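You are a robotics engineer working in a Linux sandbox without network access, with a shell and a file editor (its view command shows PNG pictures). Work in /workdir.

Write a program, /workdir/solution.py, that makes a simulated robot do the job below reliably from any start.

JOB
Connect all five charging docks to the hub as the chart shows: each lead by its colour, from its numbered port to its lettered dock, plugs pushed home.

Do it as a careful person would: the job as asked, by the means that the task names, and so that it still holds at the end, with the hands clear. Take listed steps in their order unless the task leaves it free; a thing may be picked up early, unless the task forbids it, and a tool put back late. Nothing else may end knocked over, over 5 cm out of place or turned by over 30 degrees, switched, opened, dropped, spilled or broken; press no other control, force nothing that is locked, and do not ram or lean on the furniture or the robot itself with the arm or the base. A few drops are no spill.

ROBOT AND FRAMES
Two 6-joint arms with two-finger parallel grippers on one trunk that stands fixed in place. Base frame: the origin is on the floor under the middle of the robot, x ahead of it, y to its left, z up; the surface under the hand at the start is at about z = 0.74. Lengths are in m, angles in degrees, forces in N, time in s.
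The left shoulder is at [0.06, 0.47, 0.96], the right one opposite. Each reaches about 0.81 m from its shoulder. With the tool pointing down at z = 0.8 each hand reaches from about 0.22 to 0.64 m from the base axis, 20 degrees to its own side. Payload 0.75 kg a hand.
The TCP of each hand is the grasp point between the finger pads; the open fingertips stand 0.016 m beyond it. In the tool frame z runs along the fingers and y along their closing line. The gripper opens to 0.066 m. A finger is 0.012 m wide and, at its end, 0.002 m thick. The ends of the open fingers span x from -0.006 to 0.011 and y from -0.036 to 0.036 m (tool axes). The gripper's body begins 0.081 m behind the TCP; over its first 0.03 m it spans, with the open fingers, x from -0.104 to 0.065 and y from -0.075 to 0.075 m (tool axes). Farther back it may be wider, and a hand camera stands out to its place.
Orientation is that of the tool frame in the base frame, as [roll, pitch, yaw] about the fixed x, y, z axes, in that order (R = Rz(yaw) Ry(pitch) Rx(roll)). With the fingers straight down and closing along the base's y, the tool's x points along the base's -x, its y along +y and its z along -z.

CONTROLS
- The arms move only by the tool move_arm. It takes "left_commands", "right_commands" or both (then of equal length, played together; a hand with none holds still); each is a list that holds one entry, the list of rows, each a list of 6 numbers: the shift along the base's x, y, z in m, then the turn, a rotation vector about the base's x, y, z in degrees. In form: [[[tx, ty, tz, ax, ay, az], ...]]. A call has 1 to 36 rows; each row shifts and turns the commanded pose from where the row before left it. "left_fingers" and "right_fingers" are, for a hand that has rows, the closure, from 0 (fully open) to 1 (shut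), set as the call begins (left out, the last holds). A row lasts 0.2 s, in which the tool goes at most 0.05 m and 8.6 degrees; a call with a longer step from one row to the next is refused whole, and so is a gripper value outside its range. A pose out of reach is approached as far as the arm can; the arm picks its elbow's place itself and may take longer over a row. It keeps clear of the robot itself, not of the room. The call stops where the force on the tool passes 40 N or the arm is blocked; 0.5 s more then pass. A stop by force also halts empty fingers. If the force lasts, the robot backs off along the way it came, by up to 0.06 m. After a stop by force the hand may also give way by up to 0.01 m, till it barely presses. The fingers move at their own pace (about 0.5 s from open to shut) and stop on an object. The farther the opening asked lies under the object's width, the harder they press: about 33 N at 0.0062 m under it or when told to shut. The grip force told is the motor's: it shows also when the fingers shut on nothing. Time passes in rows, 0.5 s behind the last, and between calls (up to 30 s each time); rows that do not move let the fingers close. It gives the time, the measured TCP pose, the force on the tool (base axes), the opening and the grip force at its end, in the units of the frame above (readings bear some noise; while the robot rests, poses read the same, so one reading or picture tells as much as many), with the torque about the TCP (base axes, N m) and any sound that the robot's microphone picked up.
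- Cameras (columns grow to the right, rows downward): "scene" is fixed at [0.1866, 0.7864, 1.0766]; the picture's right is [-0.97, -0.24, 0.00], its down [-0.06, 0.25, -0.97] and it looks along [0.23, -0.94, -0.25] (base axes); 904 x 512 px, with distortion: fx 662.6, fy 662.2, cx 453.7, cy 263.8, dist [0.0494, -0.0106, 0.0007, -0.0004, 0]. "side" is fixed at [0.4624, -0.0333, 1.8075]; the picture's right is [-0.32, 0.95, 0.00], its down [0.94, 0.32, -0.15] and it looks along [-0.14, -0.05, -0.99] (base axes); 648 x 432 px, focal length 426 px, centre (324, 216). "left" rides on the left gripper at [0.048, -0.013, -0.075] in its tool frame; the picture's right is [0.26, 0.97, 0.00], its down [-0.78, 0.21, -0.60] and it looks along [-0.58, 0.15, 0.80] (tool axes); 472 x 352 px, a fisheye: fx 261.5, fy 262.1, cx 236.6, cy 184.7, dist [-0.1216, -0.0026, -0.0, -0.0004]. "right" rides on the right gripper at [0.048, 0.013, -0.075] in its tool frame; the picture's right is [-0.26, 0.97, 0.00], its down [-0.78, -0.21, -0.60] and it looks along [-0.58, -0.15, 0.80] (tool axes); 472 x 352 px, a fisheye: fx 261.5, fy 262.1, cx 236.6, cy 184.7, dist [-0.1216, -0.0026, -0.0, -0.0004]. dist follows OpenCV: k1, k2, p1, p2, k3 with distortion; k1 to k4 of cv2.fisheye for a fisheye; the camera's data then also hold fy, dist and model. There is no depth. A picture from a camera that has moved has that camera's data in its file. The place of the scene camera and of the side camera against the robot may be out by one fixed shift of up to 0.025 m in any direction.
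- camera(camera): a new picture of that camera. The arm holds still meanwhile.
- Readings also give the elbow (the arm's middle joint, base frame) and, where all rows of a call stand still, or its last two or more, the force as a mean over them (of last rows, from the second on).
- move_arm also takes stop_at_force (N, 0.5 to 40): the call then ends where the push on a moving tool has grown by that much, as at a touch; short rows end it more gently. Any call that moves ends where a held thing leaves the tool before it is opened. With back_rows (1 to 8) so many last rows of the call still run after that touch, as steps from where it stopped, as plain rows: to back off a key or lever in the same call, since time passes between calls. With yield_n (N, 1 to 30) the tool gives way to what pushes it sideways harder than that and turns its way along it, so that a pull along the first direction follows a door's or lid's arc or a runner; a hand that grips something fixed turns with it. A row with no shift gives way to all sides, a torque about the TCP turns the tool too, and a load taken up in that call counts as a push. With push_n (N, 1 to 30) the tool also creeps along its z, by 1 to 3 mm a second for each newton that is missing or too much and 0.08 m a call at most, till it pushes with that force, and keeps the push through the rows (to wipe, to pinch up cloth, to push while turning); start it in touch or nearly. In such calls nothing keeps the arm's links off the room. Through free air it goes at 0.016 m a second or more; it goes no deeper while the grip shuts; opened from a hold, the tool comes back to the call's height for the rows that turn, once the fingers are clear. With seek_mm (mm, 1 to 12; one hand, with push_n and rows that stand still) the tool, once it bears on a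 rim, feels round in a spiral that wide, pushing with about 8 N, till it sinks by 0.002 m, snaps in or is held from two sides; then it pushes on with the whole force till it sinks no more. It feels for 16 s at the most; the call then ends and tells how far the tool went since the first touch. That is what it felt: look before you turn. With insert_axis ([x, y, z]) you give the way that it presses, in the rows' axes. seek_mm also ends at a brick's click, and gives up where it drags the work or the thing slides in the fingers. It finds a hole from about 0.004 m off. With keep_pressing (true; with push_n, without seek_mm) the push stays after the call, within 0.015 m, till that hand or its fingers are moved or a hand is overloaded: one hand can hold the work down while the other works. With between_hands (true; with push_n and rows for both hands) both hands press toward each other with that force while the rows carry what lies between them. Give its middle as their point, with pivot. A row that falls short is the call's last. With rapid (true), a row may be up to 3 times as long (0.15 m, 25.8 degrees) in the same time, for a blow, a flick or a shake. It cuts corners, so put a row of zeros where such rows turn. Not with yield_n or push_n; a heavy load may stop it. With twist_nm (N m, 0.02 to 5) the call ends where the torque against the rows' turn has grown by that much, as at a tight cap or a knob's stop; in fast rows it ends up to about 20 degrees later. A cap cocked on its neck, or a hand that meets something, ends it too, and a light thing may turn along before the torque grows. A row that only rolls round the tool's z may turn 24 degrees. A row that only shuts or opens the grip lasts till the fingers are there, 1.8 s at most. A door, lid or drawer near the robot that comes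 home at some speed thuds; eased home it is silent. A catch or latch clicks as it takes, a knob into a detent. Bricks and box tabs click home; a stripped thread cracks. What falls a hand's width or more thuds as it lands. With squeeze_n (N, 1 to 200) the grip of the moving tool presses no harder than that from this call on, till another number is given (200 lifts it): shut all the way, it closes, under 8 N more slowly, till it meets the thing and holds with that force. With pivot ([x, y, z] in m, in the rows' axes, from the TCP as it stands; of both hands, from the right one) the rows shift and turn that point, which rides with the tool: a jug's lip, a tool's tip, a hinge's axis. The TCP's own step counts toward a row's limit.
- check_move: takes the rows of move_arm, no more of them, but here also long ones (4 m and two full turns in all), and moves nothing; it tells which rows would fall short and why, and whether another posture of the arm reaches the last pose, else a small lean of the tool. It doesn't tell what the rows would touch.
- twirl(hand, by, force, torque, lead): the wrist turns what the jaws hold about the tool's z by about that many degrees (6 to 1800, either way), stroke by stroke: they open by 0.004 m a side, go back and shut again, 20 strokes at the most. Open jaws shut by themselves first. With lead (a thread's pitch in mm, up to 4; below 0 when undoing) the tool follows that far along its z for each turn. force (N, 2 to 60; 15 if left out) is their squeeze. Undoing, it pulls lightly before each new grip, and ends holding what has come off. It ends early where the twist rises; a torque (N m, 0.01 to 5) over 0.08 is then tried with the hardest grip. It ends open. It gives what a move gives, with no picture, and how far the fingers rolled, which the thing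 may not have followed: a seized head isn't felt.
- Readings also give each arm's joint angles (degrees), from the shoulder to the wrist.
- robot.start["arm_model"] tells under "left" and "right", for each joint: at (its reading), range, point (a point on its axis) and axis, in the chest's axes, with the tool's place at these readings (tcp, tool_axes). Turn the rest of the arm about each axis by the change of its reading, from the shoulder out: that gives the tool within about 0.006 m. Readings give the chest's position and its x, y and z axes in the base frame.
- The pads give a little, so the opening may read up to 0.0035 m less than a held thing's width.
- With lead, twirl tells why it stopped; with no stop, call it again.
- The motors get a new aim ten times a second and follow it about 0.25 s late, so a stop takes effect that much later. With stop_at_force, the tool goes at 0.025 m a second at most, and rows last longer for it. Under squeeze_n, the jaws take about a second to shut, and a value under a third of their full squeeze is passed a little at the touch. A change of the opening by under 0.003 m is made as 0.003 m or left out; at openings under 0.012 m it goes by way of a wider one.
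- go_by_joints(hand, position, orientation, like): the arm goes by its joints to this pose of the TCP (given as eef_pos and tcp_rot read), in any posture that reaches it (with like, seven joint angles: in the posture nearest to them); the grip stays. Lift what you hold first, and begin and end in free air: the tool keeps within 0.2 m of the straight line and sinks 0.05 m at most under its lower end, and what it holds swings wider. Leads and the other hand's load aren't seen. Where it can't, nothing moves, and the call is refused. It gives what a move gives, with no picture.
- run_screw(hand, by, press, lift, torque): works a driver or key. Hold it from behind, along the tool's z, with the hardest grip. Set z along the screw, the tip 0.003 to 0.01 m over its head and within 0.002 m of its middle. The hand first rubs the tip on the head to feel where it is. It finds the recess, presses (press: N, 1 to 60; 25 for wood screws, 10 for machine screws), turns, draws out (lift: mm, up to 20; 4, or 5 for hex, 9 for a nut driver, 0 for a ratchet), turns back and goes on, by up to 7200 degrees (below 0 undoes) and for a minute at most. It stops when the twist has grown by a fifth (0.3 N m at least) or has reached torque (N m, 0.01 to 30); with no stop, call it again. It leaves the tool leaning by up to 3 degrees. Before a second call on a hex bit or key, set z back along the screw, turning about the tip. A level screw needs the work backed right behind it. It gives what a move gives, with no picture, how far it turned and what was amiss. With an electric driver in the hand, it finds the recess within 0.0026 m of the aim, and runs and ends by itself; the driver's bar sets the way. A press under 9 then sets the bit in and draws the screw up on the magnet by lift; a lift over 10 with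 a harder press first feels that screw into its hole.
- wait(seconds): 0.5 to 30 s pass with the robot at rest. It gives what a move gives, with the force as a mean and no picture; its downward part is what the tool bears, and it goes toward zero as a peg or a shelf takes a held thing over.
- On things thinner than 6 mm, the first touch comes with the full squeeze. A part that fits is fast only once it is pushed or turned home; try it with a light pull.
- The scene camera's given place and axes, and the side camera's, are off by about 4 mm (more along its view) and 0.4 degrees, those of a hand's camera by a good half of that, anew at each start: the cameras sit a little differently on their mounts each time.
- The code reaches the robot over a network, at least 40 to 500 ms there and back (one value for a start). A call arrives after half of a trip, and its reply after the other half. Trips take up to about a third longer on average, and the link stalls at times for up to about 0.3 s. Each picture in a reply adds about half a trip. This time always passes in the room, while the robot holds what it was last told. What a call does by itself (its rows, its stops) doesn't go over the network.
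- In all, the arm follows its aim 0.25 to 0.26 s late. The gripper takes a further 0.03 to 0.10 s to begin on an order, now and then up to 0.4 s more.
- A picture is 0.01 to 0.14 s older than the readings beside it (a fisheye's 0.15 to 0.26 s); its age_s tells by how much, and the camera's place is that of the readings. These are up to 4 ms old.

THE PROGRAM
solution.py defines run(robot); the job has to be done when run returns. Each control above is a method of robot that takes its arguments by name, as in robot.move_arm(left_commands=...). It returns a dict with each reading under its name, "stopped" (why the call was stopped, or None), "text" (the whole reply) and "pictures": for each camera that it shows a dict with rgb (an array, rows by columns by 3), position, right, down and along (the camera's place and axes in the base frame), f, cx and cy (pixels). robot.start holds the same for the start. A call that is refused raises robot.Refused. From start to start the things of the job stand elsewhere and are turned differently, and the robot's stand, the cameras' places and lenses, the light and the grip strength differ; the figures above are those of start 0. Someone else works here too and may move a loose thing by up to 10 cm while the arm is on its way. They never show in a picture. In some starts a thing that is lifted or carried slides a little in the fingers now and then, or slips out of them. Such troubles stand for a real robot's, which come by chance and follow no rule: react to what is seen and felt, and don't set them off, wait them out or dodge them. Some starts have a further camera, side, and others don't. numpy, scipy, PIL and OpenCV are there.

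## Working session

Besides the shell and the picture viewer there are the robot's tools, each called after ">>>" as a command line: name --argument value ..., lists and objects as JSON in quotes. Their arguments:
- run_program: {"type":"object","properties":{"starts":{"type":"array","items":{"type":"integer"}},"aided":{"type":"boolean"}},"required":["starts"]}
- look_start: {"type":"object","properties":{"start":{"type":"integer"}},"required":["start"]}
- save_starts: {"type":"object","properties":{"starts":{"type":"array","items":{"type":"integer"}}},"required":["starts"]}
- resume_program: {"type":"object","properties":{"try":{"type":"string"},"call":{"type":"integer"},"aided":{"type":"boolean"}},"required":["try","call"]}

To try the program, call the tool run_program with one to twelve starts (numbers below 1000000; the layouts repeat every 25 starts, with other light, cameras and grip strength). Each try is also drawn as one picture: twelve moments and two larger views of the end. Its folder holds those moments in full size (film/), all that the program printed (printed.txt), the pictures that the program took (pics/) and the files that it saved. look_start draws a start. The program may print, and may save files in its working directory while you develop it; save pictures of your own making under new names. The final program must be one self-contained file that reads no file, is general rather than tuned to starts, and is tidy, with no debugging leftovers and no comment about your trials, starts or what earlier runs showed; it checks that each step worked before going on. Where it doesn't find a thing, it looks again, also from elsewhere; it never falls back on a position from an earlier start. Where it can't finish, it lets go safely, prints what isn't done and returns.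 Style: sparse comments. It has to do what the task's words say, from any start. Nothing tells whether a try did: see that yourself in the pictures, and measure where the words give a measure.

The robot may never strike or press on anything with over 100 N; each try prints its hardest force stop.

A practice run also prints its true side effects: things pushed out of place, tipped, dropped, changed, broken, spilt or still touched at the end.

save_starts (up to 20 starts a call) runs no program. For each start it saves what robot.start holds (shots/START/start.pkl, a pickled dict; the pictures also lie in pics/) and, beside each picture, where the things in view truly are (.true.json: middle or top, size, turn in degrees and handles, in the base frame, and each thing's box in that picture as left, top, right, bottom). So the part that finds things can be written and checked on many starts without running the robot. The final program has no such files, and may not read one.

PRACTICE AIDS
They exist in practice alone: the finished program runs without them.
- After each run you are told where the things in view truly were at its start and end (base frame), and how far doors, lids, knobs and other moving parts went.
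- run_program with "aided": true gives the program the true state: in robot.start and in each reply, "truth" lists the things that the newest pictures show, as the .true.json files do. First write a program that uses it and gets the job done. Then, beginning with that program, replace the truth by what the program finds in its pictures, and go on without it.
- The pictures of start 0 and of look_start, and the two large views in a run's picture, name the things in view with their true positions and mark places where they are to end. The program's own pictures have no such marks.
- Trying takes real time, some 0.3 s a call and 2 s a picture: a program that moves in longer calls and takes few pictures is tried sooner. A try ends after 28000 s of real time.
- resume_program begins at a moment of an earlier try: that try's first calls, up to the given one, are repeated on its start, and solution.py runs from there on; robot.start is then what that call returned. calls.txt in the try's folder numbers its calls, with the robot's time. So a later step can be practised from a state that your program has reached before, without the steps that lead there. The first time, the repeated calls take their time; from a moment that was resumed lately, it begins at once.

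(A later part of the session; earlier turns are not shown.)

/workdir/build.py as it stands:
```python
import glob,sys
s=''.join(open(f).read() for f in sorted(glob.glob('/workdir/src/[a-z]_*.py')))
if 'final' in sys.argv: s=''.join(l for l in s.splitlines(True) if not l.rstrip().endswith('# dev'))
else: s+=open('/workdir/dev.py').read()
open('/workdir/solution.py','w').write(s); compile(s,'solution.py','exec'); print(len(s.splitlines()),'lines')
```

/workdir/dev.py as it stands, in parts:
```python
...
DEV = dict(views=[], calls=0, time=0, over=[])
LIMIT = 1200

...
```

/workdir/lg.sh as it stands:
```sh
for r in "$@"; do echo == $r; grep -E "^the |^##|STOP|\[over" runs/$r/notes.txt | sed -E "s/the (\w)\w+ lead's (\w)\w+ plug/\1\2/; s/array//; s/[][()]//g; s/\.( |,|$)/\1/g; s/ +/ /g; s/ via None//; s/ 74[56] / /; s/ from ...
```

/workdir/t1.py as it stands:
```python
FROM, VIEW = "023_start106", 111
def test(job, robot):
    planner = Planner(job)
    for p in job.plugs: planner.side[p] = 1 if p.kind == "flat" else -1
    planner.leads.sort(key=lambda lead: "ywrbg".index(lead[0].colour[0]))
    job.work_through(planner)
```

```bash
cd /workdir; cat src/h_hand.py
```

```text
# ---------------------------------------------------------------- handling one plug

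PAD = np.array([3.5, 0, 10]) * MM
PITCHES = np.radians([22, 28, 34, 15, 40, 8, 0, 46]).tolist()


def grasp_pose(shape, lying, pitch):
    """The tool's pose with the pads on the middle of a lying plug and the fingertips on the table."""
    pad, corner = transform(tool_pose((0, 0, 0), 0, pitch), [PAD, TIP_NEAR * MM])
    return lying @ tool_pose((-pad[0], 0, -corner[2] - shape.lift), 0, pitch)


def backed(tool, back, up):
    yaw = facing(tool)
    return shifted(tool, (-back * np.cos(yaw), -back * np.sin(yaw), up))


def easiest(errands, ease):
    """The errand that is easiest both to take up and by the given measure; None if none can be done."""
    rated = [(min(errand.ease, ease(errand)), errand) for errand in errands]
    rated = [(min(value, 0.45) - errand.drawback, errand) for value, errand in rated if value > 0.1]
    return max(rated, key=lambda pair: pair[0])[1] if rated else None


class Errand:
    """One arm takes one plug from the table, and plugs it in or lays it down elsewhere."""
    HOVER = 0.025, 0.06
    MARGIN, TIGHT_MARGIN, ON_EDGE = 15 * MM, 9 * MM, 8.8 * MM

    def __init__(self, work, arm, plug, pitch):
        self.work, self.arm, self.plug, self.pitch = work, arm, plug, pitch
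        self.bench, self.shape = work.bench, plug.shape
        self.origin = self.taken = self.grasp = None
        self.ease = 1

    @property
    def drawback(self):
        """Counts against an unusual pitch, and against a way that has failed before."""
        return 1.3 * abs(self.pitch - PITCHES[0]) + 0.3 * self.plug.mishaps[self.arm, self.pitch]

    def tool_on(self, lying):
        return grasp_pose(self.shape, lying, self.pitch)

    def ease_at(self, lying, berth=2.5 * MM):
        """The arm's leeway for taking the plug up there; -1 if the hand has no room."""
        tool = self.tool_on(lying)
        leeway = self.work.leeway(self.arm, tool, backed(tool, *self.HOVER))
        poses = [backed(tool, back, up) for back, up in ((0, 0), (0, 0.02), self.HOVER) if leeway > -0.3]
        return leeway if all(self.work.clearance(pose, self.shape.width + self.TIGHT_MARGIN) > berth for pose in poses) else -1

    def ease_in(self):
        deep, home, back = (self.tool_on(self.work.seated(self.plug, depth)) for depth in (0.012, None, -0.03))
        return self.work.leeway(self.arm, deep, back) + 0.1 if self.work.clearance(home, self.shape.width, False) > 3 * MM else -1

    def clutter(self, lying):
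        return sum(self.work.clutter(colour, lying) for colour in TINTS if colour != self.plug.colour)

    def opening(self, lying):
        partner = self.plug.partner.seen
        cramped = (self.clutter(lying) > 10 or partner and np.linalg.norm(partner.place - lying[:3, 3]) < 0.04
                   or self.work.clearance(self.tool_on(lying), self.shape.width + self.MARGIN) < 3 * MM)
        return self.shape.width + (self.TIGHT_MARGIN if cramped else self.MARGIN)

    def hover(self, lying, back, up):
        """Looks at the lying plug from above the fingers' place on it."""
        if self.ease_at(lying, 0.5 * MM) < -0.2:
            raise Moved(f"{self.plug} has to be taken another way")
        place = self.plug.seen.place
        plan = self.work.scan(self.arm, backed(self.tool_on(lying), back, up), self.opening(lying))
        if plan.neutral is None or not self.plug.seen or np.linalg.norm(self.plug.seen.place - place) > 0.025:
            raise Moved(f"{self.plug} is not where it was")
        return plan

    def locate(self, lying, back, up):
        """The plug's exact pose, as it shows from close above."""
        before, plan, seen = self.plug.seen, self.hover(lying, back, up), self.plug.seen
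        fits = [fit_plug(plan.view, plan.neutral, self.plug.colour, self.plug.kind,
                         self.shape.lying(*seen.place[:2], heading(seen.pose), roll * DEG),
                         [3 * MM, 3 * MM, 1.5 * MM, (2 + abs(roll) / 3) * DEG, 2 * DEG, 6 * DEG])
                for roll in ((0, -25, 25) if self.plug.kind == "flat" else (0,))]
        pose, share = max(fits, key=lambda fit: fit[1] + (0.25 if self.plug.colour == "white" else 0.1) * (fit is fits[0]))
        roll = 0 if pose is fits[0][0] else np.arcsin(pose[2, 1])
        note("  locate", seen.kind, f"score {seen.score:.2f} det {seen.detail:.1f} share {share:.2f} clutter {self.clutter(pose):.0f}", pose[:3, 3] * 1000, heading(pose) / DEG, "roll", roll / DEG, "moved", (pose[:3, 3] - before.place) * 1000)  # dev
        mark(plan.view, self.plug, pose)  # dev
        if seen is before and share < 0.5:
            self.plug.seen = None
            raise Moved(f"{self.plug} does not show from close by")
        return self.shape.lying(*pose[:2, 3], heading(pose), roll) if share > 0.4 else seen.pose

    def take(self):
        lying = self.locate(self.locate(self.plug.seen.pose, *self.HOVER), 0, 0.018)
        note("  cover", f"{self.work.cover(self.plug, lying):.0f}")  # dev
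        if self.work.cover(self.plug, lying) > 18 and not self.plug.covered and self.plug.tugs < 4:
            self.plug.covered = True
            raise Moved(f"a cable lies across {self.plug}")
        tool = self.tool_on(lying)
        tool = shifted(tool, abs(tool[2, 1]) * (self.arm.width - 0.8 * self.shape.width) / 2 * Z)
        self.come_down(tool)
        try:
            self.close_on(lying)
        except Trouble:
            if abs(self.arm.width - self.ON_EDGE) < 0.6 * MM:
                self.topple(lying)
            raise
        self.origin, self.plug.seen, self.plug.handled = lying, None, True
        self.work.move(self.arm, backed(tool, 0.004, 0.012), backed(tool, 0.02, 0.045), step=0.02, still=1)
        self.inspect()

    def come_down(self, tool):
        """Sets the fingertips lightly on the table, once more if they slide off their place."""
        for again in (False, True):
            if again:
                self.work.move(self.arm, shifted(tool, 18 * MM * Z), step=0.012, still=1)
            self.work.move(self.arm, shifted(tool, 7 * MM * Z), step=0.008)
            self.work.creep(self.arm, shifted(tool, -1.5 * MM * Z), 3, free=False)
            note("  down", twist(tool, self.bench.true(self.arm))[:3] * 1000, self.arm.force)  # dev
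            if self.bench.true(self.arm)[2, 3] - tool[2, 3] > 4.5 * MM:
                raise Trouble(f"the fingers have come down on something beside {self.plug}")
            if self.arm.force[2] > 9:
                self.arm.relieve((self.arm.force[2] - 5) * Z)
                note("  eased", twist(tool, self.bench.true(self.arm))[:3] * 1000, self.arm.force)  # dev
            if np.linalg.norm(twist(tool, self.bench.true(self.arm))[:3]) < 5 * MM:
                return

    def topple(self, lying):
        """Rolls a flat plug that stands on edge onto its face, by turns to the one side and the other."""
        tool, middle = self.bench.true(self.arm), self.shape.lying(*lying[:2, 3], heading(lying))
        for roll in np.array([1, -1]) * (-1) ** int(self.plug.failures) * 45 * DEG:
            rolled = middle @ frame(turn=rot(roll * X)) @ inverse(middle) @ tool
            rolled = shifted(rolled, max(0.01, TABLE + 0.008 - transform(rolled, self.work.BODY)[:, 2].min()) * Z)
            away = rolled @ frame(-0.035 * Z)
            if self.work.leeway(self.arm, rolled, away) > 0 and self.work.clearance(rolled, 0.024) > 4 * MM:
                self.work.move(self.arm, shifted(tool, (rolled - tool)[2, 3] * Z + 0.008 * Z), rolled, step=0.015, free=False)
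                self.arm.grip(0.024)
                return self.work.move(self.arm, away, shifted(tool, 0.04 * Z), step=0.02, free=False)

    def close_on(self, lying):
        tool, ahead = self.bench.true(self.arm), lying[:3, 0]
        ideal = grasp_pose(self.shape, np.eye(4), np.arcsin(tool[:3, 2] @ ahead))
        along = (lying[:3, 3] - tool[:3, 3]) @ ahead + ideal[0, 3]
        self.taken = self.grasp = inverse(ideal) @ frame(along * X)
        self.arm.grip(0)
        if not self.holds():
            self.grasp = None
            raise Trouble(f"the grip on {self.plug} is not right ({self.arm.width / MM:.1f} mm)")

    def holds(self):
        return abs(self.arm.width - (self.shape.width - 1.2 * MM)) < 1.4 * MM

    def inspect(self):
        """Finds by a picture how the plug sits between the fingers."""
        if not self.holds():
            raise Trouble(f"{self.plug} has slipped from the fingers")
        view = self.work.look(self.arm, [transform(self.grasp, body) for body in self.shape.bodies + [self.shape.stub]])
        tool = self.bench.true(self.arm)
        view.free[view.cover([transform(tool @ self.grasp, self.shape.rear)], 4)] = 1

        def fit(start, spread, reaches):
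            return fit_plug(view, self.work.neutral[self.arm], self.plug.colour, self.plug.kind, tool @ self.taken,
                            np.multiply(spread, [MM] * 3 + [DEG] * 3), tool @ start, reaches)

        pose, share = fit(self.grasp, (1.5, 0.3, 0.4, 1, 1.2, 1), (5, 3, 2, 2))
        if share < 0.6:
            starts = [self.grasp @ frame((x * MM, 0, z * MM)) for x in (-4, 0, 4) for z in (-3, 0, 3)]
            fits = [fit(start, (4, 0.4, 3, 1, 8, 1.5), (7, 5, 3, 2, 2)) for start in starts]
            slid, better = max(((slid, better - self.unlikely(inverse(tool) @ slid)) for slid, better in fits), key=lambda f: f[1])
            note("  wide", f"{share:.2f} {better:.2f}", twist(np.eye(4), inverse(tool @ self.taken) @ slid) / ([MM] * 3 + [DEG] * 3))  # dev
            if better > share + 0.15:
                pose, share, self.taken = slid, better, inverse(tool) @ slid
        note("  inspect", f"share {share:.2f}", twist(np.eye(4), inverse(tool @ self.taken) @ pose) / ([MM] * 3 + [DEG] * 3), f"w {self.arm.width * 1000:.1f}")  # dev
        mark(view, self.plug, pose)  # dev
        if share < 0.25:
            raise Trouble(f"{self.plug} does not show between the fingers")
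        self.grasp = inverse(tool) @ pose

    def unlikely(self, grasp):
        """White hardly stands out from a dock, so a fit that has such a plug tipped or risen counts for less."""
        change = inverse(self.grasp) @ grasp
        return (self.plug.colour == "white") * (abs(change[2, 0]) / (25 * DEG) + max(0, change[2, 3]) / (30 * MM))

    def tool_for(self, pose):
        """The tool's pose that gives the held plug this place and direction."""
        tool = pose @ inverse(self.grasp)
        if self.plug.kind == "round":
            tool = pose @ frame(turn=rot(-np.arcsin(tool[2, 1]) * X)) @ inverse(self.grasp)
        return tool

    def tip(self, q=None):
        """Where the held plug's tip is from the mouth of its socket."""
        tool = self.bench.tool(self.arm, self.arm.q if q is None else q)[0]
        return transform(tool @ self.grasp, self.shape.tip) - self.work.socket(self.plug)

    def at(self, depth, aside):
        return self.tool_for(shifted(self.work.seated(self.plug, depth), aside * (0, 1, 1)))

    def approach(self, depth, aside):
        """A pose on the way in, which slants so that the shoulder keeps turning."""
        return self.at(depth, aside + 0.2 * (depth + 2 * MM) * self.arm.sign * Y)

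    def next_aim(self, touches):
        """The likeliest place of the socket, given where the tip has met the housing and where it has entered."""
        grid = np.mgrid[:1, -6:6.1:0.25, -6:6.1:0.25].reshape(3, -1).T * MM
        belief = (1 + ((grid[:, 1:] / (1.0 * MM, 1.2 * MM)) ** 2).sum(1) / 4) ** -3
        for q, entered in touches:
            near = ramp(np.linalg.norm((grid - self.tip(q))[:, 1:] / (1.2, 1), axis=1), 1.4 * MM, 0.6 * MM)
            belief *= 0.1 + near if entered else 1.07 - near
        return grid[blur(belief.reshape(49, 49), 3).argmax()]

    def push_in(self, aside, entered=False):
        """Presses ahead, lightly at first and firmly once the tip has entered; tells whether it has.

        The hand tends to rise under the push, which would tip the plug between the fingers, so it also bears down.
        """
        tips = []
        self.arm.heard.discard("snap")
        for push in (4, 12, 17, 21, 24, 27, 30, 32):
            tip = self.tip()
            level = tips[min(1, len(tips) - 1)] if tips else tip
            down = self.shape.rise * (push - 4) + 2.5 * np.clip((tip - level)[2] / MM, -2, 2)
            line = (0, tip[1], level[2]) if entered else aside
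            pose, ahead = (self.bench.reading_for(self.arm, self.at(tip[0] + on, np.array(line))) for on in (0, 5 * MM))
            self.arm.press(pose, push * unit(ahead[:3, 3] - pose[:3, 3]) - down * Z)
            note("    push", push, self.tip() * 1000, self.arm.force, "SNAP" * ("snap" in self.arm.heard), (self.arm.stopped or "")[:60])  # dev
            tips.append(self.tip())
            advance = tips[-1][0] - tips[0][0]
            entered = entered or advance > 0.8 * MM or (push > 4 and tips[-1][0] > 3 * MM)
            if "snap" in self.arm.heard or self.arm.stopped or not self.holds() or tips[-1][0] > self.shape.travel + 6 * MM:
                break
            if not entered and (push > 12 or push == 12 and advance < 0.3 * MM):
                break
        return entered

    def insert(self):
        touches, aside, jams = [], np.zeros(3), 0
        stretched = ramp(self.arm.chain.stretch(self.at(0, aside)), 0.53, 0.56)
        lead = np.array([0, 0.9 * stretched * self.arm.sign, 0.5]) * MM
        for _ in range(8):
            if self.work.leeway(self.arm, self.at(0, aside)) < -0.3:
                raise Trouble(f"{self.plug} sits askew between the fingers")
            if not touches:
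                self.work.travel(self.arm, self.approach(-0.028, 3 * MM * Z))
                self.inspect()
            self.work.move(self.arm, self.approach(-0.012, aside + lead), step=0.008, still=1)
            self.inspect()
            aside = self.next_aim(touches)
            for depth in (-8, -4):
                self.work.creep(self.arm, self.approach(depth * MM, aside + lead))
            note("   aim", aside * 1000, "tip", self.tip() * 1000, "lead", lead * 1000, stretched)  # dev
            if np.linalg.norm((self.tip() - aside)[1:]) > 8 * MM:
                raise Trouble(f"something holds {self.plug} back")
            self.work.creep(self.arm, self.approach(2 * MM, aside + lead), 3, free=False)
            note("   touch", self.tip() * 1000)  # dev
            touch, miss = self.arm.q, (self.tip() - aside) * (0, 1, 1)
            entered = self.push_in(aside + lead / 2)
            here = self.tip()
            if "snap" in self.arm.heard or not self.holds():
                return self.finish()
            touches.append((touch, entered))
            jams += entered
            lead = np.clip(lead - 0.35 * np.clip(miss, -2 * MM, 2 * MM), -2.5 * MM, 2.5 * MM)
            aside = self.next_aim(touches)
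            self.work.move(self.arm, self.at(-0.004, here), self.approach(-0.022, aside), step=0.012, free=False)
            if jams > 2 or entered and abs(here[2] - self.tip(touch)[2]) > 3 * MM:
                break
        raise Trouble(f"{self.plug} does not go into its socket")

    def finish(self):
        """Eases off, lets go and looks whether the plug has stayed home."""
        self.work.creep(self.arm, self.bench.true(self.arm), free=False)
        note("   home", self.tip() * 1000, self.arm.force)  # dev
        self.plug.home = True
        self.let_go(self.TIGHT_MARGIN)
        gap = self.work.gap(self.work.scan(self.arm).view, self.plug)
        self.plug.doubted = gap is None or gap > 2.2 * MM

    def push_home(self, gap):
        """Takes hold of a plug that stands out of its socket and presses it in."""
        standing = shifted(self.work.seated(self.plug), -gap * X)
        tool = self.tool_on(standing)
        self.work.move(self.arm, backed(tool, 0.004, 0.016), opening=self.shape.width + self.TIGHT_MARGIN)
        self.work.move(self.arm, backed(tool, 0.002, 0.005), step=0.008)
        self.work.creep(self.arm, tool, free=False)
        self.close_on(standing)
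        self.push_in(self.tip(), entered=True)
        self.finish()

    def let_go(self, margin):
        self.arm.grip(self.shape.width + margin)
        self.grasp, tool = None, self.bench.true(self.arm)
        self.work.move(self.arm, backed(tool, 0.004, 0.016), backed(tool, 0.02, 0.05), step=0.015, still=1, free=False)

    def lay(self, lying):
        tool = self.tool_on(lying)
        self.work.travel(self.arm, shifted(tool, 0.03 * Z))
        self.work.look(self.arm, [transform(self.grasp, body) for body in self.shape.bodies + [self.shape.stub]])
        if not self.holds():
            raise Trouble(f"{self.plug} has slipped from the fingers")
        lowest = min(transform(tool, TIP_NEAR * MM)[2], transform(tool @ self.grasp, self.shape.grip)[:, 2].min())
        self.work.move(self.arm, shifted(tool, (TABLE + 0.5 * MM - lowest) * Z), step=0.012, free=False)
        self.let_go(self.MARGIN)
        self.plug.last = lying
        self.work.scan(self.arm)


class Tug(Errand):
    """An errand that takes a plug by its cable, where the fingers cannot get at the plug itself, and draws it out."""
    GRIPS = [(0.027, 0), (0.04, 0), (0.04, -25), (0.04, 25), (0.06, 0), (0.04, 180), (0.085, 0), (0.06, 180), (0.085, 180),
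             (0.11, 0), (0.11, 180), (0.14, 0), (0.14, 180)]

    def __init__(self, work, arm, plug, pitch, length, skew):
        super().__init__(work, arm, plug, pitch)
        self.length, self.skew = length, skew * DEG
        self.follow(plug.seen.pose)

    def follow(self, lying):
        """Finds the place on the cable that the fingers are to take."""
        self.hold = inverse(lying) @ self.work.trail(self.plug, lying, self.length) @ frame(turn=rot(self.skew * Z))

    def tool_on(self, lying):
        return super().tool_on(self.shape.lying(*(lying @ self.hold)[:2, 3], heading(lying @ self.hold)))

    def ease_in(self):
        return -1

    def opening(self, lying):
        return Arm.OPEN if self.work.clearance(backed(self.tool_on(lying), *self.HOVER), Arm.OPEN) > 8 * MM else 0.035

    def holds(self):
        return 1 * MM < self.arm.width < 9 * MM

    def take(self):
        self.hover(self.plug.seen.pose, *self.HOVER)
        lying = self.plug.seen.pose
        self.follow(lying)
        if self.ease_at(lying, 0.5 * MM) < -0.2 or self.work.snags(self.plug, lying @ self.hold) > 60:
            raise Moved(f"{self.plug} has to be taken another way")
        tool = self.tool_on(lying)
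        self.plug.tugs += 1
        self.work.move(self.arm, backed(tool, 0, 0.018), opening=17 * MM)
        self.come_down(tool)
        self.arm.grip(0)
        note("  tug", self.length, self.skew / DEG, f"w {self.arm.width * 1000:.1f}")  # dev
        if not self.holds():
            raise Trouble(f"the grip on the cable of {self.plug} is not right")
        self.grasp, self.origin, self.plug.seen, self.plug.handled = inverse(tool) @ lying, lying, None, True
        for pull in np.array([0.04, 0.02, 0]) * np.sign(np.cos(self.skew)):
            way = [backed(tool, share * pull, up) for share, up in ((0.1, 0.004), (1, 0.006), (1.1, 0.04))]
            if not pull or self.work.leeway(self.arm, *way) > 0 and self.work.clearance(way[1], 0) > 3 * MM:
                return self.work.move(self.arm, *way, step=0.012)
```

```bash
cd /workdir; cat src/i_order.py
```

```text
# ---------------------------------------------------------------- the order of moves

Move = namedtuple("Move", "errand spot ready", defaults=(None, 0))


def hull(*groups):
    return cv2.convexHull(np.float32(np.concatenate(groups) / MM))


def outside(region, place):
    """How far a place lies outside a convex region."""
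    return -cv2.pointPolygonTest(region, (place[0] / MM, place[1] / MM), True) * MM


def behind(pose, distance):
    return pose[:2, 3] - distance * pose[:2, 0]


def tail(pose, length):
    return hull([pose[:2, 3], behind(pose, length)])


class Planner:
    """Chooses moves, each an errand and a spot on the table to lay its plug on, or None for the plug's socket.

    Leads with short ways come first, and flat plugs before round ones. Plugs that a lead would sweep or cover are set
    aside beforehand. Leads with long ways are walked, plug by plug, along the lane behind the finished ones.
    """
    LENGTH, TAIL, LEASH, LANE = 0.42, 0.06, 0.265, 0.205

    def __init__(self, work):
        self.work, self.lane = work, work.bench.front() - self.LANE
        self.waiting, self.drawn, self.pending = set(), set(), []
        self.leads = sorted(zip(work.plugs[::2], work.plugs[1::2]), key=lambda lead: sum(abs(self.way(plug)) for plug in lead))
        self.side = {plug: np.sign(work.pose_of(plug)[1, 3] - work.pose_of(plug.partner)[1, 3]) or 1 for plug in work.plugs}
        middle = tool_pose((self.lane, 0, TABLE), 0, PITCHES[0])
        self.reach = {arm: Chain.REACH + arm.chain.stretch(middle) - arm.chain.stretch(work.bench.reading_for(arm, middle))
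                      for arm in work.arms}

    def way(self, plug):
        return self.work.socket(plug)[1] - self.work.pose_of(plug)[1, 3]

    def footprint(self, first, second):
        """The corners of the area that a lead takes up with its plugs in these poses."""
        depth = 0.19 * np.sqrt(max(0.1, 1 - (np.linalg.norm(first[:2, 3] - second[:2, 3]) / self.LENGTH) ** 2))
        return np.array([behind(pose, back) for pose in (first, second) for back in (-0.015, depth)])

    def area(self, plug):
        return self.footprint(self.work.pose_of(plug), self.work.pose_of(plug.partner))

    def claim(self, lead):
        """All that a lead will pass over until it is connected."""
        final = self.footprint(*map(self.work.seated, lead))
        walked = not any(plug.home for plug in lead) and min(abs(self.way(plug)) for plug in lead) > 0.18
        return hull(self.area(lead[0]), final, final - (0.12 * walked, 0))

    def pull(self, plug, pose):
        """How far the other end of its lead is dragged when a plug is brought to a pose."""
        return np.linalg.norm(behind(pose, self.TAIL) - behind(self.work.pose_of(plug.partner), self.TAIL)) - self.LEASH

    def spare(self, errands, spot):
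        """Roughly how much reach the best of the errands has left on a spot."""
        tools = {errand.pitch: tool_pose(spot[:3, 3] + 0.012 * Z, heading(spot), errand.pitch) for errand in errands}
        return max([self.reach[errand.arm] - errand.arm.chain.stretch(tools[errand.pitch]) for errand in errands] + [-1])

    def readiness(self, plug, spot):
        """From 0 to 1, how surely the plug can go straight from a spot to its socket, even if it swings a little."""
        errands = [errand for errand in self.work.inserters(plug) if self.spare([errand], spot) > 0]
        swung = [spot @ frame(turn=rot(swing * DEG * Z)) for swing in ((-22, -8, 8, 22) if plug.partner.home else (-10, 10))]
        return np.mean([next((1 for errand in errands if errand.ease_at(pose) > 0.25), 0) for pose in swung])

    def spots(self, plug, xs):
        """Poses on the table, turned the way that the cable lets a plug lie there, each with what speaks against it."""
        work, ys, partner = self.work, self.work.bench.places()[:, 1], self.work.pose_of(plug.partner)
        others = [other for other in work.plugs if other is not plug and not other.home]
        arches = [hull(self.area(flat)) for flat, _ in self.leads if flat.home and flat.partner.home]
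        litter = blur(sum(layer for colour, layer in work.cables.items() if colour != plug.colour), 11)
        for x in xs:
            for y in np.arange(max(ys.min() - 0.22, -0.56), min(ys.max() + 0.24, 0.56), 0.01):
                away = (x, y) - partner[:2, 3]
                chord, span = np.arctan2(away[1], away[0]), min(np.linalg.norm(away), 0.33)
                looped = plug.partner.home and self.side[plug] * away[1] < -0.03
                if plug.partner.home and not looped:
                    chord = self.side[plug] * (self.side[plug] * chord % (2 * np.pi))
                slack = 1 - span / self.LENGTH
                friction = (np.interp(span, (0.16, 0.21), (18, -12 if plug.partner.home else -4)) - 20 * looped) * DEG
                spot = plug.shape.lying(x, y, np.sign(chord) * max(0, abs(chord) - slack ** 0.5 * (2 + 0.3 * slack) - friction))
                cost = 0.15 * looped + 4 * max(0, self.pull(plug, spot)) + 0.4 * sample(litter, Plan.cells(spot[:3, 3]))
                cost += sum(4 * max(0, 0.06 - np.linalg.norm(work.pose_of(other)[:2, 3] - (x, y))) for other in others)
                cost += 4 * max(0, 0.03 - outside(tail(spot, 0.1), partner[:2, 3]), 0.03 - outside(tail(partner, 0.1), (x, y)))
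                cost += sum(3 * max(0, 0.025 - outside(arch, (x, y))) for arch in arches)
                yield cost, spot

    def hand(self, plug):
        """On which side of its lead's other end a plug lies; in doubt, as it first did."""
        return np.sign((self.work.pose_of(plug) - self.work.pose_of(plug.partner))[1, 3] + 0.04 * self.side[plug])

    def overtakes(self, plug, spot, berth=0.0):
        return not plug.partner.home and (spot - self.work.pose_of(plug.partner))[1, 3] * self.hand(plug) < berth

    def in_order(self, plug):
        """Whether a lead's ends lie the same way round as their sockets, so that they need not cross."""
        return self.hand(plug) * (self.work.socket(plug) - self.work.socket(plug.partner))[1] > 0

    def best_move(self, plug, rated, worth):
        """The move to the best of the rated spots that an arm can bring the plug to; readiness counts by worth."""
        takers, best, move = self.work.takers(plug), np.inf, None
        rated = [(cost, spot) for cost, spot in sorted(rated, key=lambda pair: pair[0]) if self.spare(takers, spot) > 0.012]
        for cost, spot in rated[:130 if plug.partner.home else 70]:
            if cost - worth < best:
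                ready = self.readiness(plug, spot)
                for limit in (70, 45) if cost - worth * ready < best else ():
                    lying = plug.shape.lying(*spot[:2, 3], np.clip(heading(spot), -limit * DEG, limit * DEG))
                    errand = easiest(takers, lambda errand: errand.ease_at(lying))
                    if errand:
                        best, move = cost - worth * ready, Move(errand, lying, ready)
                    if errand or abs(heading(spot)) < 45 * DEG:
                        break
        return move

    def insertion(self, plug):
        errand = easiest(self.work.takers(plug), lambda errand: errand.ease_in())
        return errand and Move(errand)

    def walk(self, plug, berth=0.06, gain=0.04):
        """A move along the lane that brings a plug nearer to its socket or within reach of the arm that serves it."""
        goal, tied, rated = self.work.socket(plug)[1], plug.partner.home, []
        for cost, spot in self.spots(plug, self.lane + np.array([-0.025, 0, 0.03] + [0.055] * tied)):
            x, y = spot[:2, 3]
            if not self.overtakes(plug, spot, berth) and all(abs(y - tried) > (0.015 if tied else 0.035) for tried in plug.tried):
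                cost += 0.1 * abs(y - goal) + 0.03 * abs(heading(spot)) if tied else abs(y - goal)
                rated.append((cost + 0.5 * abs(x - self.lane), spot))
        move = self.best_move(plug, rated, 0.3 if tied else 0.1)
        if move and (abs(move.spot[1, 3] - goal) < abs(self.way(plug)) - gain or move.ready > 0.7 and not self.insertion(plug)):
            return move

    def advance(self, plug):
        """The next move of a plug, or of its lead's other end where that has to go first."""
        insertion, partner, seated = self.insertion(plug), plug.partner, self.work.seated(plug)
        follows = not partner.home and self.way(partner) * self.way(plug) > 0 and abs(self.way(partner)) > 0.15
        early = self.pull(plug, seated) > 0.025 or self.in_order(plug) and self.overtakes(plug, seated, -0.015)
        if insertion and not (follows and early):
            return insertion
        walkers = [partner, plug] if insertion else [plug] + [partner] * bool(follows)
        for walker in sorted(walkers, key=lambda walker: len(walker.tried)):
            move = self.walk(walker)
            if move:
                return move
        move = insertion or not self.in_order(plug) and self.walk(plug, -1)
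        if not move and not partner.home and self.pull(partner, self.work.seated(partner)) < 0.025:
            move = self.insertion(partner)
        return move or self.walk(plug, -1) or not partner.home and self.walk(partner, -1) or self.walk(plug, -1, -1)

    def lies_under(self, plug, other):
        """Whether a plug's lead lies under that of another."""
        return (self.work.upper.get(frozenset((plug.colour, other.colour))) == other.colour
                and cv2.intersectConvexConvex(hull(self.area(plug)), hull(self.area(other)))[0] > 0)

    def target(self, move):
        return self.work.seated(move.errand.plug) if move.spot is None else move.spot

    def in_the_way(self, move):
        """The loose plugs that a move would sweep or cover, the outermost first."""
        work, plug, target = self.work, move.errand.plug, self.target(move)
        after = self.footprint(target, work.pose_of(plug.partner))
        found = [other for other in work.plugs if other.seen and other.colour != plug.colour and outside(
            hull(after) if self.lies_under(other, plug) else hull(after, self.area(plug)), other.seen.place) < 0.022]
        if plug.partner.seen and move.spot is None and outside(tail(target, 0.14), plug.partner.seen.place) < 0.03:
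            found.append(plug.partner)
        return sorted(found, key=lambda other: -abs(other.seen.place[1] - after[:, 1].mean()))

    def uncover(self, plug, target):
        """A move that draws another lead off to one side, so that carrying the plug will not hook the two together."""
        work = self.work
        path = np.linspace((plug.seen.place[:2], behind(plug.seen.pose, 0.11)), target[:2, 3], 30)[3:].reshape(-1, 2)
        for lead in self.leads:
            if lead[0].colour in self.waiting or not self.lies_under(plug, lead[0]) or not any(end.seen for end in lead):
                continue
            over_leg = min(outside(tail(work.pose_of(end), 0.1), place) for end in lead for place in path)
            if min(over_leg, outside(hull(self.area(lead[0])), plug.seen.place)) > 0.008:
                continue
            self.waiting.add(plug.colour)
            own = np.array([work.pose_of(end)[1, 3] for end in (plug, plug.partner)])
            side = np.sign(sum(work.pose_of(end)[1, 3] for end in lead) - own.sum() + 0.4 * self.way(lead[0]))
            near, far = sorted(lead, key=lambda end: side * work.pose_of(end)[1, 3])
            limits = {far: max(side * own) + 0.11, near: max(side * own) + 0.045}
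            ends = [end for end in limits if end.seen and (end is near or side * end.seen.place[1] < limits[end] - 0.02)]
            for end in ends[::-1]:
                if self.next_plug() in lead and side * work.socket(end)[1] > limits[end]:
                    return self.cleared(self.advance(end))
            for end in ends:
                return self.set_aside(end, lambda y: side * y > limits[end])

    def unhook(self, plug, other, pivot):
        """A move that takes a plug across the leg of another lead, with its cable running straight from the pivot."""
        pose = self.work.pose_of(other)
        side = -np.sign(transform(inverse(pose), self.work.pose_of(plug)[:3, 3])[1])
        rated = []
        for along in np.arange(-0.07, 0.03, 0.015):
            place = transform(pose, (along, 0.045 * side, 0))[:2]
            rated.append((abs(along + 0.01), plug.shape.lying(*place, np.arctan2(*(place - pivot)[::-1]))))
        return self.best_move(plug, rated, 0)

    def draw_out(self, plug):
        """A move that draws a loop away from where the plug's lead has to turn over, which would knot the two."""
        claim = self.claim((plug, plug.partner))
        ys = claim[:, 0, 1] * MM
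        for lead in self.leads:
            loop = self.area(lead[0])[1::2].mean(0)
            if (plug not in lead and lead not in self.drawn and all(end.seen for end in lead)
                    and not self.in_order(plug) and outside(claim, loop) < 0.01):
                side = np.sign(sum(end.seen.place[1] for end in lead) / 2 - ys.mean())
                shift = np.clip(max(side * ys) - side * loop[1] + 0.02, 0.06, 0.13)
                self.drawn.add(lead)
                for end in sorted(lead, key=lambda end: -side * end.seen.place[1]):
                    self.pending.append((end, side, min(side * end.seen.place[1] + shift, 0.48)))
        while self.pending:
            end, side, limit = self.pending[0]
            move = end.seen and side * end.seen.place[1] < limit - 0.02 and self.set_aside(end, lambda y: side * y > limit)
            if move:
                return move
            self.pending.pop(0)

    def set_aside(self, plug, allowed=None):
        """A move that takes a plug out of the way of the leads before it, or first what lies on its lead."""
        work, here, due = self.work, plug.seen.place, self.next_plug()
        if plug.asides > 2:
            return None
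        others = [other for other in work.plugs if other.seen and other.colour != plug.colour]
        rank = {lead[0].colour: rank for rank, lead in enumerate(self.leads)}
        move = self.uncover(plug, plug.seen.pose)
        for other in sorted(others, key=lambda other: -abs(other.seen.place[1] - here[1])):
            if (not move and rank[other.colour] > rank[plug.colour] and self.lies_under(plug, other)
                    and outside(hull(self.area(plug)), other.seen.place) < 0.015):
                move = self.set_aside(other)
        if move:
            return move
        claims = [self.claim(lead) for lead in self.leads[:rank[plug.colour]] if not all(end.home for end in lead)]
        if plug is due.partner and not allowed:
            claims.append(tail(work.seated(due), 0.14))
        tops = [hull(self.area(other)) for other in others if other.kind == "flat" and self.lies_under(plug, other)]
        rated = []
        for cost, spot in self.spots(plug, self.lane + np.array([-0.04, -0.02, 0, 0.04, 0.08, 0.12])):
            place, covered = spot[:2, 3], hull(self.footprint(spot, work.pose_of(plug.partner)))
            if not allowed or allowed(place[1]):
                cost += np.linalg.norm(place - here[:2]) + 0.12 * self.overtakes(plug, spot) + 0.03 * abs(heading(spot))
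                cost += sum(6 * max(0, 0.04 - outside(claim, place)) for claim in claims)
                cost += 0.06 * sum(outside(top, place) < 0.01 for top in tops)
                cost += sum(0.2 if other.colour in self.waiting else 0.06 for other in others
                            if outside(covered, other.seen.place) < 0.015)
                rated.append((cost, spot))
        move = self.best_move(plug, rated, 0.04)
        if move and np.linalg.norm(move.spot[:2, 3] - here[:2]) > 0.015:
            first = self.uncover(plug, move.spot)
            plug.asides += not first
            return first or move

    def cleared(self, move):
        """The move, or one that has to come before it."""
        first = move and self.uncover(move.errand.plug, self.target(move))
        for other in self.in_the_way(move) if move else []:
            if not first and other.colour not in self.waiting:
                first = self.set_aside(other)
        return first or move

    def next_plug(self):
        return next((plug for lead in self.leads for plug in lead if not plug.home and not plug.given_up), None)

    def next_move(self):
        self.waiting.clear()
        return self.draw_out(self.next_plug()) or self.cleared(self.advance(self.next_plug()))

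    def note_lift(self, plug):
        """A lifted lead comes down on top of the others, unless it still runs under one."""
        plug.partner.tried = []
        for other, _ in self.leads:
            if other.colour != plug.colour and not self.lies_under(plug, other):
                self.work.upper[frozenset((plug.colour, other.colour))] = plug.colour
```

```bash
cd /workdir; grep -n "view 9[3-9] \|view 10[0-3] " runs/023_start118/notes.txt; bash lg.sh 023_start118 | tail -30; cat p1.py | head -40; cat y2.py
```

```text
272:      [view 93 call 320 t 451 left fit 0.71]
276:      [view 94 call 327 t 462 left fit 0.67]
277:      [view 95 call 331 t 467 left fit 0.52]
280:      [view 96 call 334 t 472 left fit 0.62]
281:      [view 97 call 336 t 474 left fit 0.63]
282:      [view 98 call 338 t 477 left fit 0.67]
283:      [view 99 call 340 t 481 left fit -inf]
284:      [view 100 call 342 t 484 left fit 0.60]
285:      [view 101 call 344 t 486 left fit 0.44]
286:      [view 102 call 346 t 490 left fit 0.68]
287:      [view 103 call 348 t 493 left fit -inf]
wr E R22 466 -186 0 via 322.1, -56 , 0 @7
wf 5 L28 314 12 36 @8
br B R22 384 -193 -11 via 402.1, -295.9, 0 @9
bf 4 R8 398 -104 -8 via 302.1, -255.9, 29 @10
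wr E R22 350 -69 -69 @11
rf 2 L22 363 213 43
## rf has to be taken another way
rf 2 L15 358 218 -33 @12
gf 3 L15 468 303 -28 via 442.1, 394.1, 0 @13
gr D L0 426 224 -31 via 302.1, 374.2, -50
## a cable lies across gr
gr D lefttug 0 425 224 -28 via 302.1, 374.1, -50 @14
## rr cannot be taken up
gr D L0 324 380 -23 via 322.1, 104.2, -56 @15
gf 3 L15 441 391 -9 @16
gr D L34 323 108 -77 via 322.1, -155.7, -70 @17
gr D R22 324 -152 -95 @18
bf 4 R8 302 -255 27 via 322.1, -5.7, 44 @19
br B R15 393 -297 24 via 297.1, -75.8, 0 @20
bf 4 L22 317 -6 8 @21
br B L22 296 -75 5 @22
rr A R0 331 -116 -143 via 322.1, 34.2, -45
## rr has to be taken another way
rr A righttug 0 334 -115 -133 via 322.1, 14.2, -45 @23
rr A L22 326 1 -53
## a cable lies across rr
rr A lefttug 22 327 -1 -56 via 322.1, 104.3, -70 @24
## not done: rr is not home
## calls 824 time 1207.5 cpu 149.5

exec(open('/workdir/lib.py').read())
import json
def paint(job,p):
    job.cables[p.colour][:]=0
    a,b=job.pose_of(p),job.pose_of(p.partner); t=np.linspace(0,1,40)[:,None]
    for k in np.arange(0.02,0.4,0.005):
        P=[behind(a,.023),behind(a,k),behind(b,k),behind(b,.023)]; c=(1-t)**3*P[0]+3*t*(1-t)**2*P[1]+3*t*t*(1-t)*P[2]+t**3*P[3]
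        if np.linalg.norm(np.diff(c,axis=0),axis=1).sum()>0.375: break
    cv2.polylines(job.cables[p.colour],[Plan.cells(c).astype(np.int32)],False,1,4)
    for q in (a,b): cv2.fillConvexPoly(job.cables[p.colour],cv2.convexHull(Plan.cells(transform(q,p.shape.grip)).astype(np.int32)),1)
def put(job,p,pose):
    if pose is None: p.home,p.seen=True,None
    else: p.seen=Sighting(p.colour,p.kind,pose,0.9,4); p.last=pose
def fake(s):
    rb=Rb(); rb.start=pickle.load(open(f'/workdir/shots/{s}/start.pkl','rb')); job=Job(rb); o=OFF.get(s%25,0)
    job.bench.add(Hub,np.array([0.525,-0.005+o]),(1e-3,1e-3))
    for y in (0.25,0.16,-0.175,-0.265,-0.355): job.bench.add(Dock,np.array([0.525,y+o]),(1e-3,1e-3))
    T={}
    for f in glob.glob(f'/workdir/shots/{s}/pics/*.true.json'):
        for t in json.load(open(f))['things']:
            if 'plug' in t['name']: T[tuple(t['name'].split()[:2])]=t
    chart=dict(yellow=(0,3),red=(1,1),green=(2,4),blue=(3,2),white=(4,5))
    for p in job.plugs:
        p.part,p.offset=(0,Hub.SOCKETS[chart[p.colour][0]]) if p.kind=='flat' else (chart[p.colour][1],Dock.SOCKETS[0])
    for p in job.plugs:
        t=T.get((p.colour,p.kind))
        if t is None:
            u=T.get((p.colour,p.partner.kind)) or dict(centre=[0.42,o+dict(green=.25,red=.07,yellow=0,white=-.2,blue=-.33)[p.colour]+(0.045 if p.kind=='round' else -0.045),0],yaw=-90)
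            t=dict(centre=np.add(u['centre'],(0,0.09 if p.kind=='flat' else -0.09,0)),yaw=u['yaw'])
        put(job,p,p.shape.lying(*t['centre'][:2],(t['yaw']+90)*DEG))
    for p in job.plugs[::2]: paint(job,p)
    UP={1:'rg',4:'rg',5:'wb',11:'wb',18:'wb ry',8:'yr',9:'yr',17:'yr',24:'bw gr',10:'ry',12:'ry',3:'ry bw',6:'wy',15:'yw rg',22:'rg',19:'bw',23:'bw'}; N={c[0]:c for c in TINTS}
    for a,b in ('gr','ry','yw','wb'): job.upper[frozenset((N[a],N[b]))]=N[(a,b)[FLIP]]
    for a,b in UP.get(s%25,'').split()*(FLIP==0): job.upper[frozenset((N[a],N[b]))]=N[a]
    return job
import os
FLIP=int(os.environ.get('FLIP',0)); dice=np.random.default_rng(FLIP)
def settle(job,p,spot):
    put(job,p,spot); q=p.partner
    for a,b in ((q,p),(p,q)):
import re
R=lambda n:{l.split()[0]:re.sub(r'=[LR]\d+','=',l).split() for f in 'ab' for l in open(f'v/{n}_{f}.txt')}
o,n=R('old'),R('new')
for k in o:
    a,b=([re.sub(r'\(.*','.',w) for w in x[k][5:]] for x in (o,n))
    if a!=b: print(k,len(a),' '.join(o[k][5:]),'\n  ->',len(b),' '.join(n[k][5:]))
print(sum(len(x)-5 for x in o.values()),sum(len(x)-5 for x in n.values()))
```

```bash
cd /workdir; sed -i 's/^FROM, VIEW = .*/FROM, VIEW = "023_start118", 95/; s/ywrbg/ywrgb/' t1.py; sed -i 's/^LIMIT = 1200/LIMIT = 1800/' dev.py; python3 build.py; cat resume.py t1.py >> solution.py; sed -n 265,282p runs/023_start118/notes.txt; sed -n 328,336p runs/023_start118/calls.txt | cut -c1-150
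```

```text
2235 lines
      [view 91 call 316 t 446 left fit 0.54]
  locate round score 0.68 det 6.7 share 0.71 clutter 168 [425.2 224.6 745.9] -27.7 roll 0.0 moved [-0.8  0.6 -0.1]
      [view 92 call 318 t 448 left fit 0.47]
  locate round score 0.66 det 8.9 share 0.65 clutter 175 [426.1 224.2 744.6] -27.6 roll 0.0 moved [ 0.1  0.2 -1.4]
  cover 33
## a cable lies across the green lead's round plug
the green lead's round plug D lefttug 0 from [425. 224. 746.] -28 via (array([302.1, 374.1]), -50)
      [view 93 call 320 t 451 left fit 0.71]
  locate round score 0.70 det 5.5 share 0.62 clutter 161 [425.8 224.4 745.3] -28.2 roll 0.0 moved [ 0.8  0.4 -0.7]
  down [ 0.  -0.4 -0.1] [-0.4  1.3  5.4]
  tug 0.0 0.0 w 5.0
      [view 94 call 327 t 462 left fit 0.67]
      [view 95 call 331 t 467 left fit 0.52]
      [over 14]
## the red lead's round plug cannot be taken up
      [view 96 call 334 t 472 left fit 0.62]
      [view 97 call 336 t 474 left fit 0.63]
      [view 98 call 338 t 477 left fit 0.67]
328 463.9 s move_arm
329 464.9 s move_arm
330 467.0 s move_arm
331 467.2 s camera
332 467.8 s camera
333 471.5 s move_arm
334 471.7 s camera
335 473.9 s move_arm
336 474.1 s camera
```

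>>> resume_program --try "023_start118" --call 332 --aided true

```text
start 118: the program ran to its end; ended at 922 s after 313 calls; force stops 0; side effects: none; picture: runs/027_start118/film.png
truly, at the start (base frame, m): red lead middle [0.362, 0.081, 0.743]; red flat plug middle [0.472, 0.134, 0.745], turned -87.0 degrees; red round plug middle [0.485, 0.044, 0.746], turned -89.0 degrees; blue lead middle [0.273, -0.13, 0.742]; blue flat plug middle [0.395, -0.104, 0.745], turned -99.0 degrees; blue round plug middle [0.382, -0.193, 0.746], turned -99.0 degrees; yellow lead middle [0.362, 0.056, 0.742]; yellow flat plug middle [0.485, 0.09, 0.745], turned -94.0 degrees; yellow round plug middle [0.471, 0.001, 0.746], turned -94.0 degrees; green lead middle [0.342, 0.321, 0.742]; green flat plug middle [0.466, 0.305, 0.745], turned -118.0 degrees; green round plug middle [0.424, 0.225, 0.746], turned -118.0 degrees; white lead middle [0.349, -0.131, 0.743]; white flat plug middle [0.466, -0.097, 0.745], turned -92.0 degrees; white round plug middle [0.464, -0.187, 0.746], turned -92.0 degrees; docked battery middle [0.572, -0.165, 0.805], turned -90.0 degrees
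truly, at the end (base frame, m): red lead middle [0.417, 0.256, 0.761]; red flat plug middle [0.51, 0.131, 0.774], turned -90.0 degrees; red round plug middle [0.511, 0.35, 0.774], turned -90.0 degrees; blue lead middle [0.422, 0.171, 0.768]; blue flat plug middle [0.51, 0.059, 0.774], turned -90.0 degrees; blue round plug middle [0.511, 0.26, 0.773], turned -90.0 degrees; yellow lead middle [0.409, 0.045, 0.754]; yellow flat plug middle [0.51, 0.167, 0.774], turned -89.0 degrees; yellow round plug middle [0.511, -0.075, 0.774], turned -90.0 degrees; green lead middle [0.417, -0.045, 0.755]; green flat plug middle [0.51, 0.095, 0.774], turned -90.0 degrees; green round plug middle [0.511, -0.165, 0.774], turned -91.0 degrees; white lead middle [0.418, -0.114, 0.755]; white flat plug middle [0.51, 0.023, 0.774], turned -90.0 degrees; white round plug middle [0.51, -0.255, 0.773], turned -89.0 degrees; docked battery middle [0.572, 0.26, 0.805], turned -90.0 degrees
575 a cable lies across the green lead's round plug
658 the green lead's flat plug is not where it was
663 a cable lies across the green lead's flat plug
778 a cable lies across the blue lead's flat plug
921 calls 312 time 920.7
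```

```bash
cd /workdir; bash lg.sh 027_start118 | tail -40; grep -n "tug" runs/027_start118/notes.txt; (python3 p1.py 0 1 2 3 4 5 6 7 8 9 10 11 12 2>&1 | grep -v '^[lr]' > v/new_a.txt) & (sleep 3; python3 p1.py 13 14 15 16 17 18 19 20 21 22 23 24 2>&1 | grep -v '^[lr]' > v/new_b.txt); wait; python3 y2.py
```

```text
== 027_start118

rr None lefttug 0 188 389 136 via 321.5, 104.1, -45 @0
gr None L0 358 314 23 via 301.5, 354.1, -42
## a cable lies across gr
gr None lefttug 0 361 318 21 via 301.5, 354.1, -43 @1
rr None L22 314 218 25 @2
gr None L0 299 355 -40 via 321.5, 54.2, -57 @3
gf None L22 428 385 35
## gf is not where it was
gf None L22 397 360 49
## a cable lies across gf
gf None lefttug 22 397 360 48 via 321.5, 184.2, 0 @4
gf None L28 326 182 -3 @5
gr None L22 314 58 -52 via 321.5, -125.8, -70 @6
gr None R22 322 -120 -107 @7
bf None R8 301 -256 24 via 321.5, -5.7, 44
## a cable lies across bf
bf None righttug 8 300 -256 27 via 321.5, -5.8, 44 @8
br None R15 392 -297 23 via 321.5, -75.8, 0 @9
bf None L22 320 -7 16 @10
br None R22 321 -76 9 via 321.5, -35.9, -70 @11
br None L22 322 -36 -69 @12
## calls 312 time 920.7

19:the red lead's round plug None lefttug 0 from [188. 389. 746.] 136 via (array([321.5, 104.1]), -45)
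23:  tug 0.1 180.0 w 2.5
34:the green lead's round plug None lefttug 0 from [361. 318. 746.] 21 via (array([301.5, 354.1]), -43)
38:  tug 0.0 0.0 w 4.7
89:the green lead's flat plug None lefttug 22 from [397. 360. 745.] 48 via (array([321.5, 184.2]), 0)
92:  tug 0.0 0.0 w 4.7
161:the blue lead's flat plug None righttug 8 from [ 300. -256.  745.] 27 via (array([321.5,  -5.8]), 44)
165:  tug 0.0 0.0 w 5.0
6 22 wf(28,3,37) rr(44,10,0) yf(35,7,20) wf(28,12,49) yf= wr(32,-20,-30) yr= wf= bf(30,-31,17) wr= rf= gr(40,29,-0) rr= bf(32,-7,53) br(32,-13,0) bf= br= gr(32,7,-51) gf(32,13,0) gr(30,-13,-25) gf= gr= 
  -> 22 wf(28,3,37) rr(44,10,0) yf(35,7,20) wr(40,-22,0) wf(28,-19,42) yf= yr= wf= bf(32,-39,39) wr= rf= gr(40,29,-0) rr= bf(32,-7,53) br(32,-13,0) bf= br= gr(32,7,-51) gf(32,13,0) gr(32,-10,-12) gf= gr=
10 18 rr(44,16,0) yf= wf(32,-14,15) yr= wf= bf(44,-34,5) wr= rf= gr(44,34,0) rr= gr(32,2,-47) gf= gr(32,-21,-70) gr= bf(30,-10,70) br(32,-16,0) bf= br= 
  -> 19 rr(44,16,0) yf= wf(32,-14,15) yr= wf= bf(44,-34,5) wr= rf= gr(44,34,0) rr= gr(32,2,-47) gf= gr(32,-21,-70) gr= bf(30,-10,70) br(32,-16,0) bf(32,1,0) bf= br=
11 24 rr(44,11,0) yf= wf(30,-15,67) yr= wf= br(32,-35,0) wr(40,-17,-20) bf(28,-25,0) HOOKy wr= gf(44,43,13) gr(44,36,0) rf= rr= br(32,-31,0) bf(32,-4,22) bf= br(32,-7,-70) br= gr(32,12,-60) gf(32,18,0) gr(32,-12,-30) gf= gr= 
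  -> 23 rr(44,11,0) yf= wf(30,-16,68) yr= wf= br(32,-35,0) wr(40,-17,-20) bf(28,-27,0) HOOKy wr= gf(44,43,13) gr(44,36,0) rf= rr= bf(32,-6,27) br(32,-12,0) bf= br= gr(32,12,-60) gf(32,18,0) gr(32,-11,-27) gf= gr=
12 20 wf= bf(36,-29,0) wr= rr(30,20,-22) yf= yr(32,-7,-70) yr= rf= rr(32,11,-70) gr(40,40,-2) rr= gr(32,18,-56) gf(32,24,0) gr(32,-6,-30) gf= gr= bf(32,-1,54) br(32,-7,0) bf= br= 
  -> 19 wf= bf(36,-29,0) wr= rr(30,20,-22) yf= yr(32,-7,-70) yr= rf= gr(40,40,-2) rr= gr(32,18,-56) gf(32,24,0) gr(32,-6,-30) gf= gr= bf(32,-1,54) br(32,-7,0) bf= br=
14 21 rr(30,8,-15) yf= wf(40,-22,0) yr= wf= bf(32,-37,34) wr= gf(44,40,0) gr(44,33,0) rf= rr(32,-1,-70) rr= gr(32,10,-59) gf(32,16,0) gr(32,-14,-30) gf= gr= bf(32,-5,49) br(32,-11,0) bf= br= 
  -> 22 rr(30,8,-15) yf= wf(40,-22,0) yr= wf= wr(36,-23,-61) bf(32,-37,34) wr= gf(44,40,0) gr(44,33,0) rf= rr(32,-1,-70) rr= gr(32,10,-59) gf(32,16,0) gr(32,-13,-27) gf= gr= bf(32,-5,49) br(32,-11,0) bf= br=
18 23 rf(36,21,41) rr(30,20,-33) yf= yr= br(40,-29,0) wf(32,3,52) wr(32,-5,0) wf= bf(30,-20,16) wr= rf= gf(44,40,0) gr(28,29,-52) rr= gf(32,35,0) gr(30,3,-41) gf= gr(32,-14,-70) gr= bf(32,1,48) br(30,-5,0) bf= br= 
  -> 23 rf(36,21,41) rr(30,20,-33) yf= yr= wf(32,3,52) wr(32,-5,0) wf= br(32,-23,-1) bf(28,-20,3) wr= rf= gf(44,40,0) gr(28,29,-52) rr= gf(32,35,0) gr(30,3,-41) gf= gr(32,-15,-70) gr= bf(32,6,27) br(32,-0,0) bf= br=
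19 18 rr(44,11,0) yf= bf(30,-33,-22) wf(40,-21,24) yr= wf= br(28,-28,0) wr= rf= rr= br(32,-1,33) bf= br= gr(32,1,-55) gf(32,7,0) gr(32,-23,-30) gf= gr= 
  -> 19 rr(44,11,0) yf= bf(30,-33,-22) wf(40,-21,24) yr= wf= br(32,-39,0) wr= rf= rr= bf(32,-9,30) br(32,-15,0) bf= br= gr(32,1,-55) gf(32,7,0) gr(32,-23,-30) gf= gr=
21 19 yf(32,8,47) rr(40,12,-31) yf= wf(40,-22,17) yr= wf= bf(32,-36,38) wr= rf= rr= bf(32,-8,60) br(32,-14,0) bf= br= gf(32,34,38) gr(30,0,-43) gf= gr(32,-18,-70) gr= 
  -> 20 yf(32,8,47) rr(40,12,-31) yf= wf(40,-22,17) yr= wf= bf(32,-36,38) wr= rf= rr= bf(32,-8,60) br(32,-14,0) bf= br= gf(32,34,38) gr(32,1,-39) gf(32,7,0) gr(32,-23,-30) gf= gr=
517 519
```

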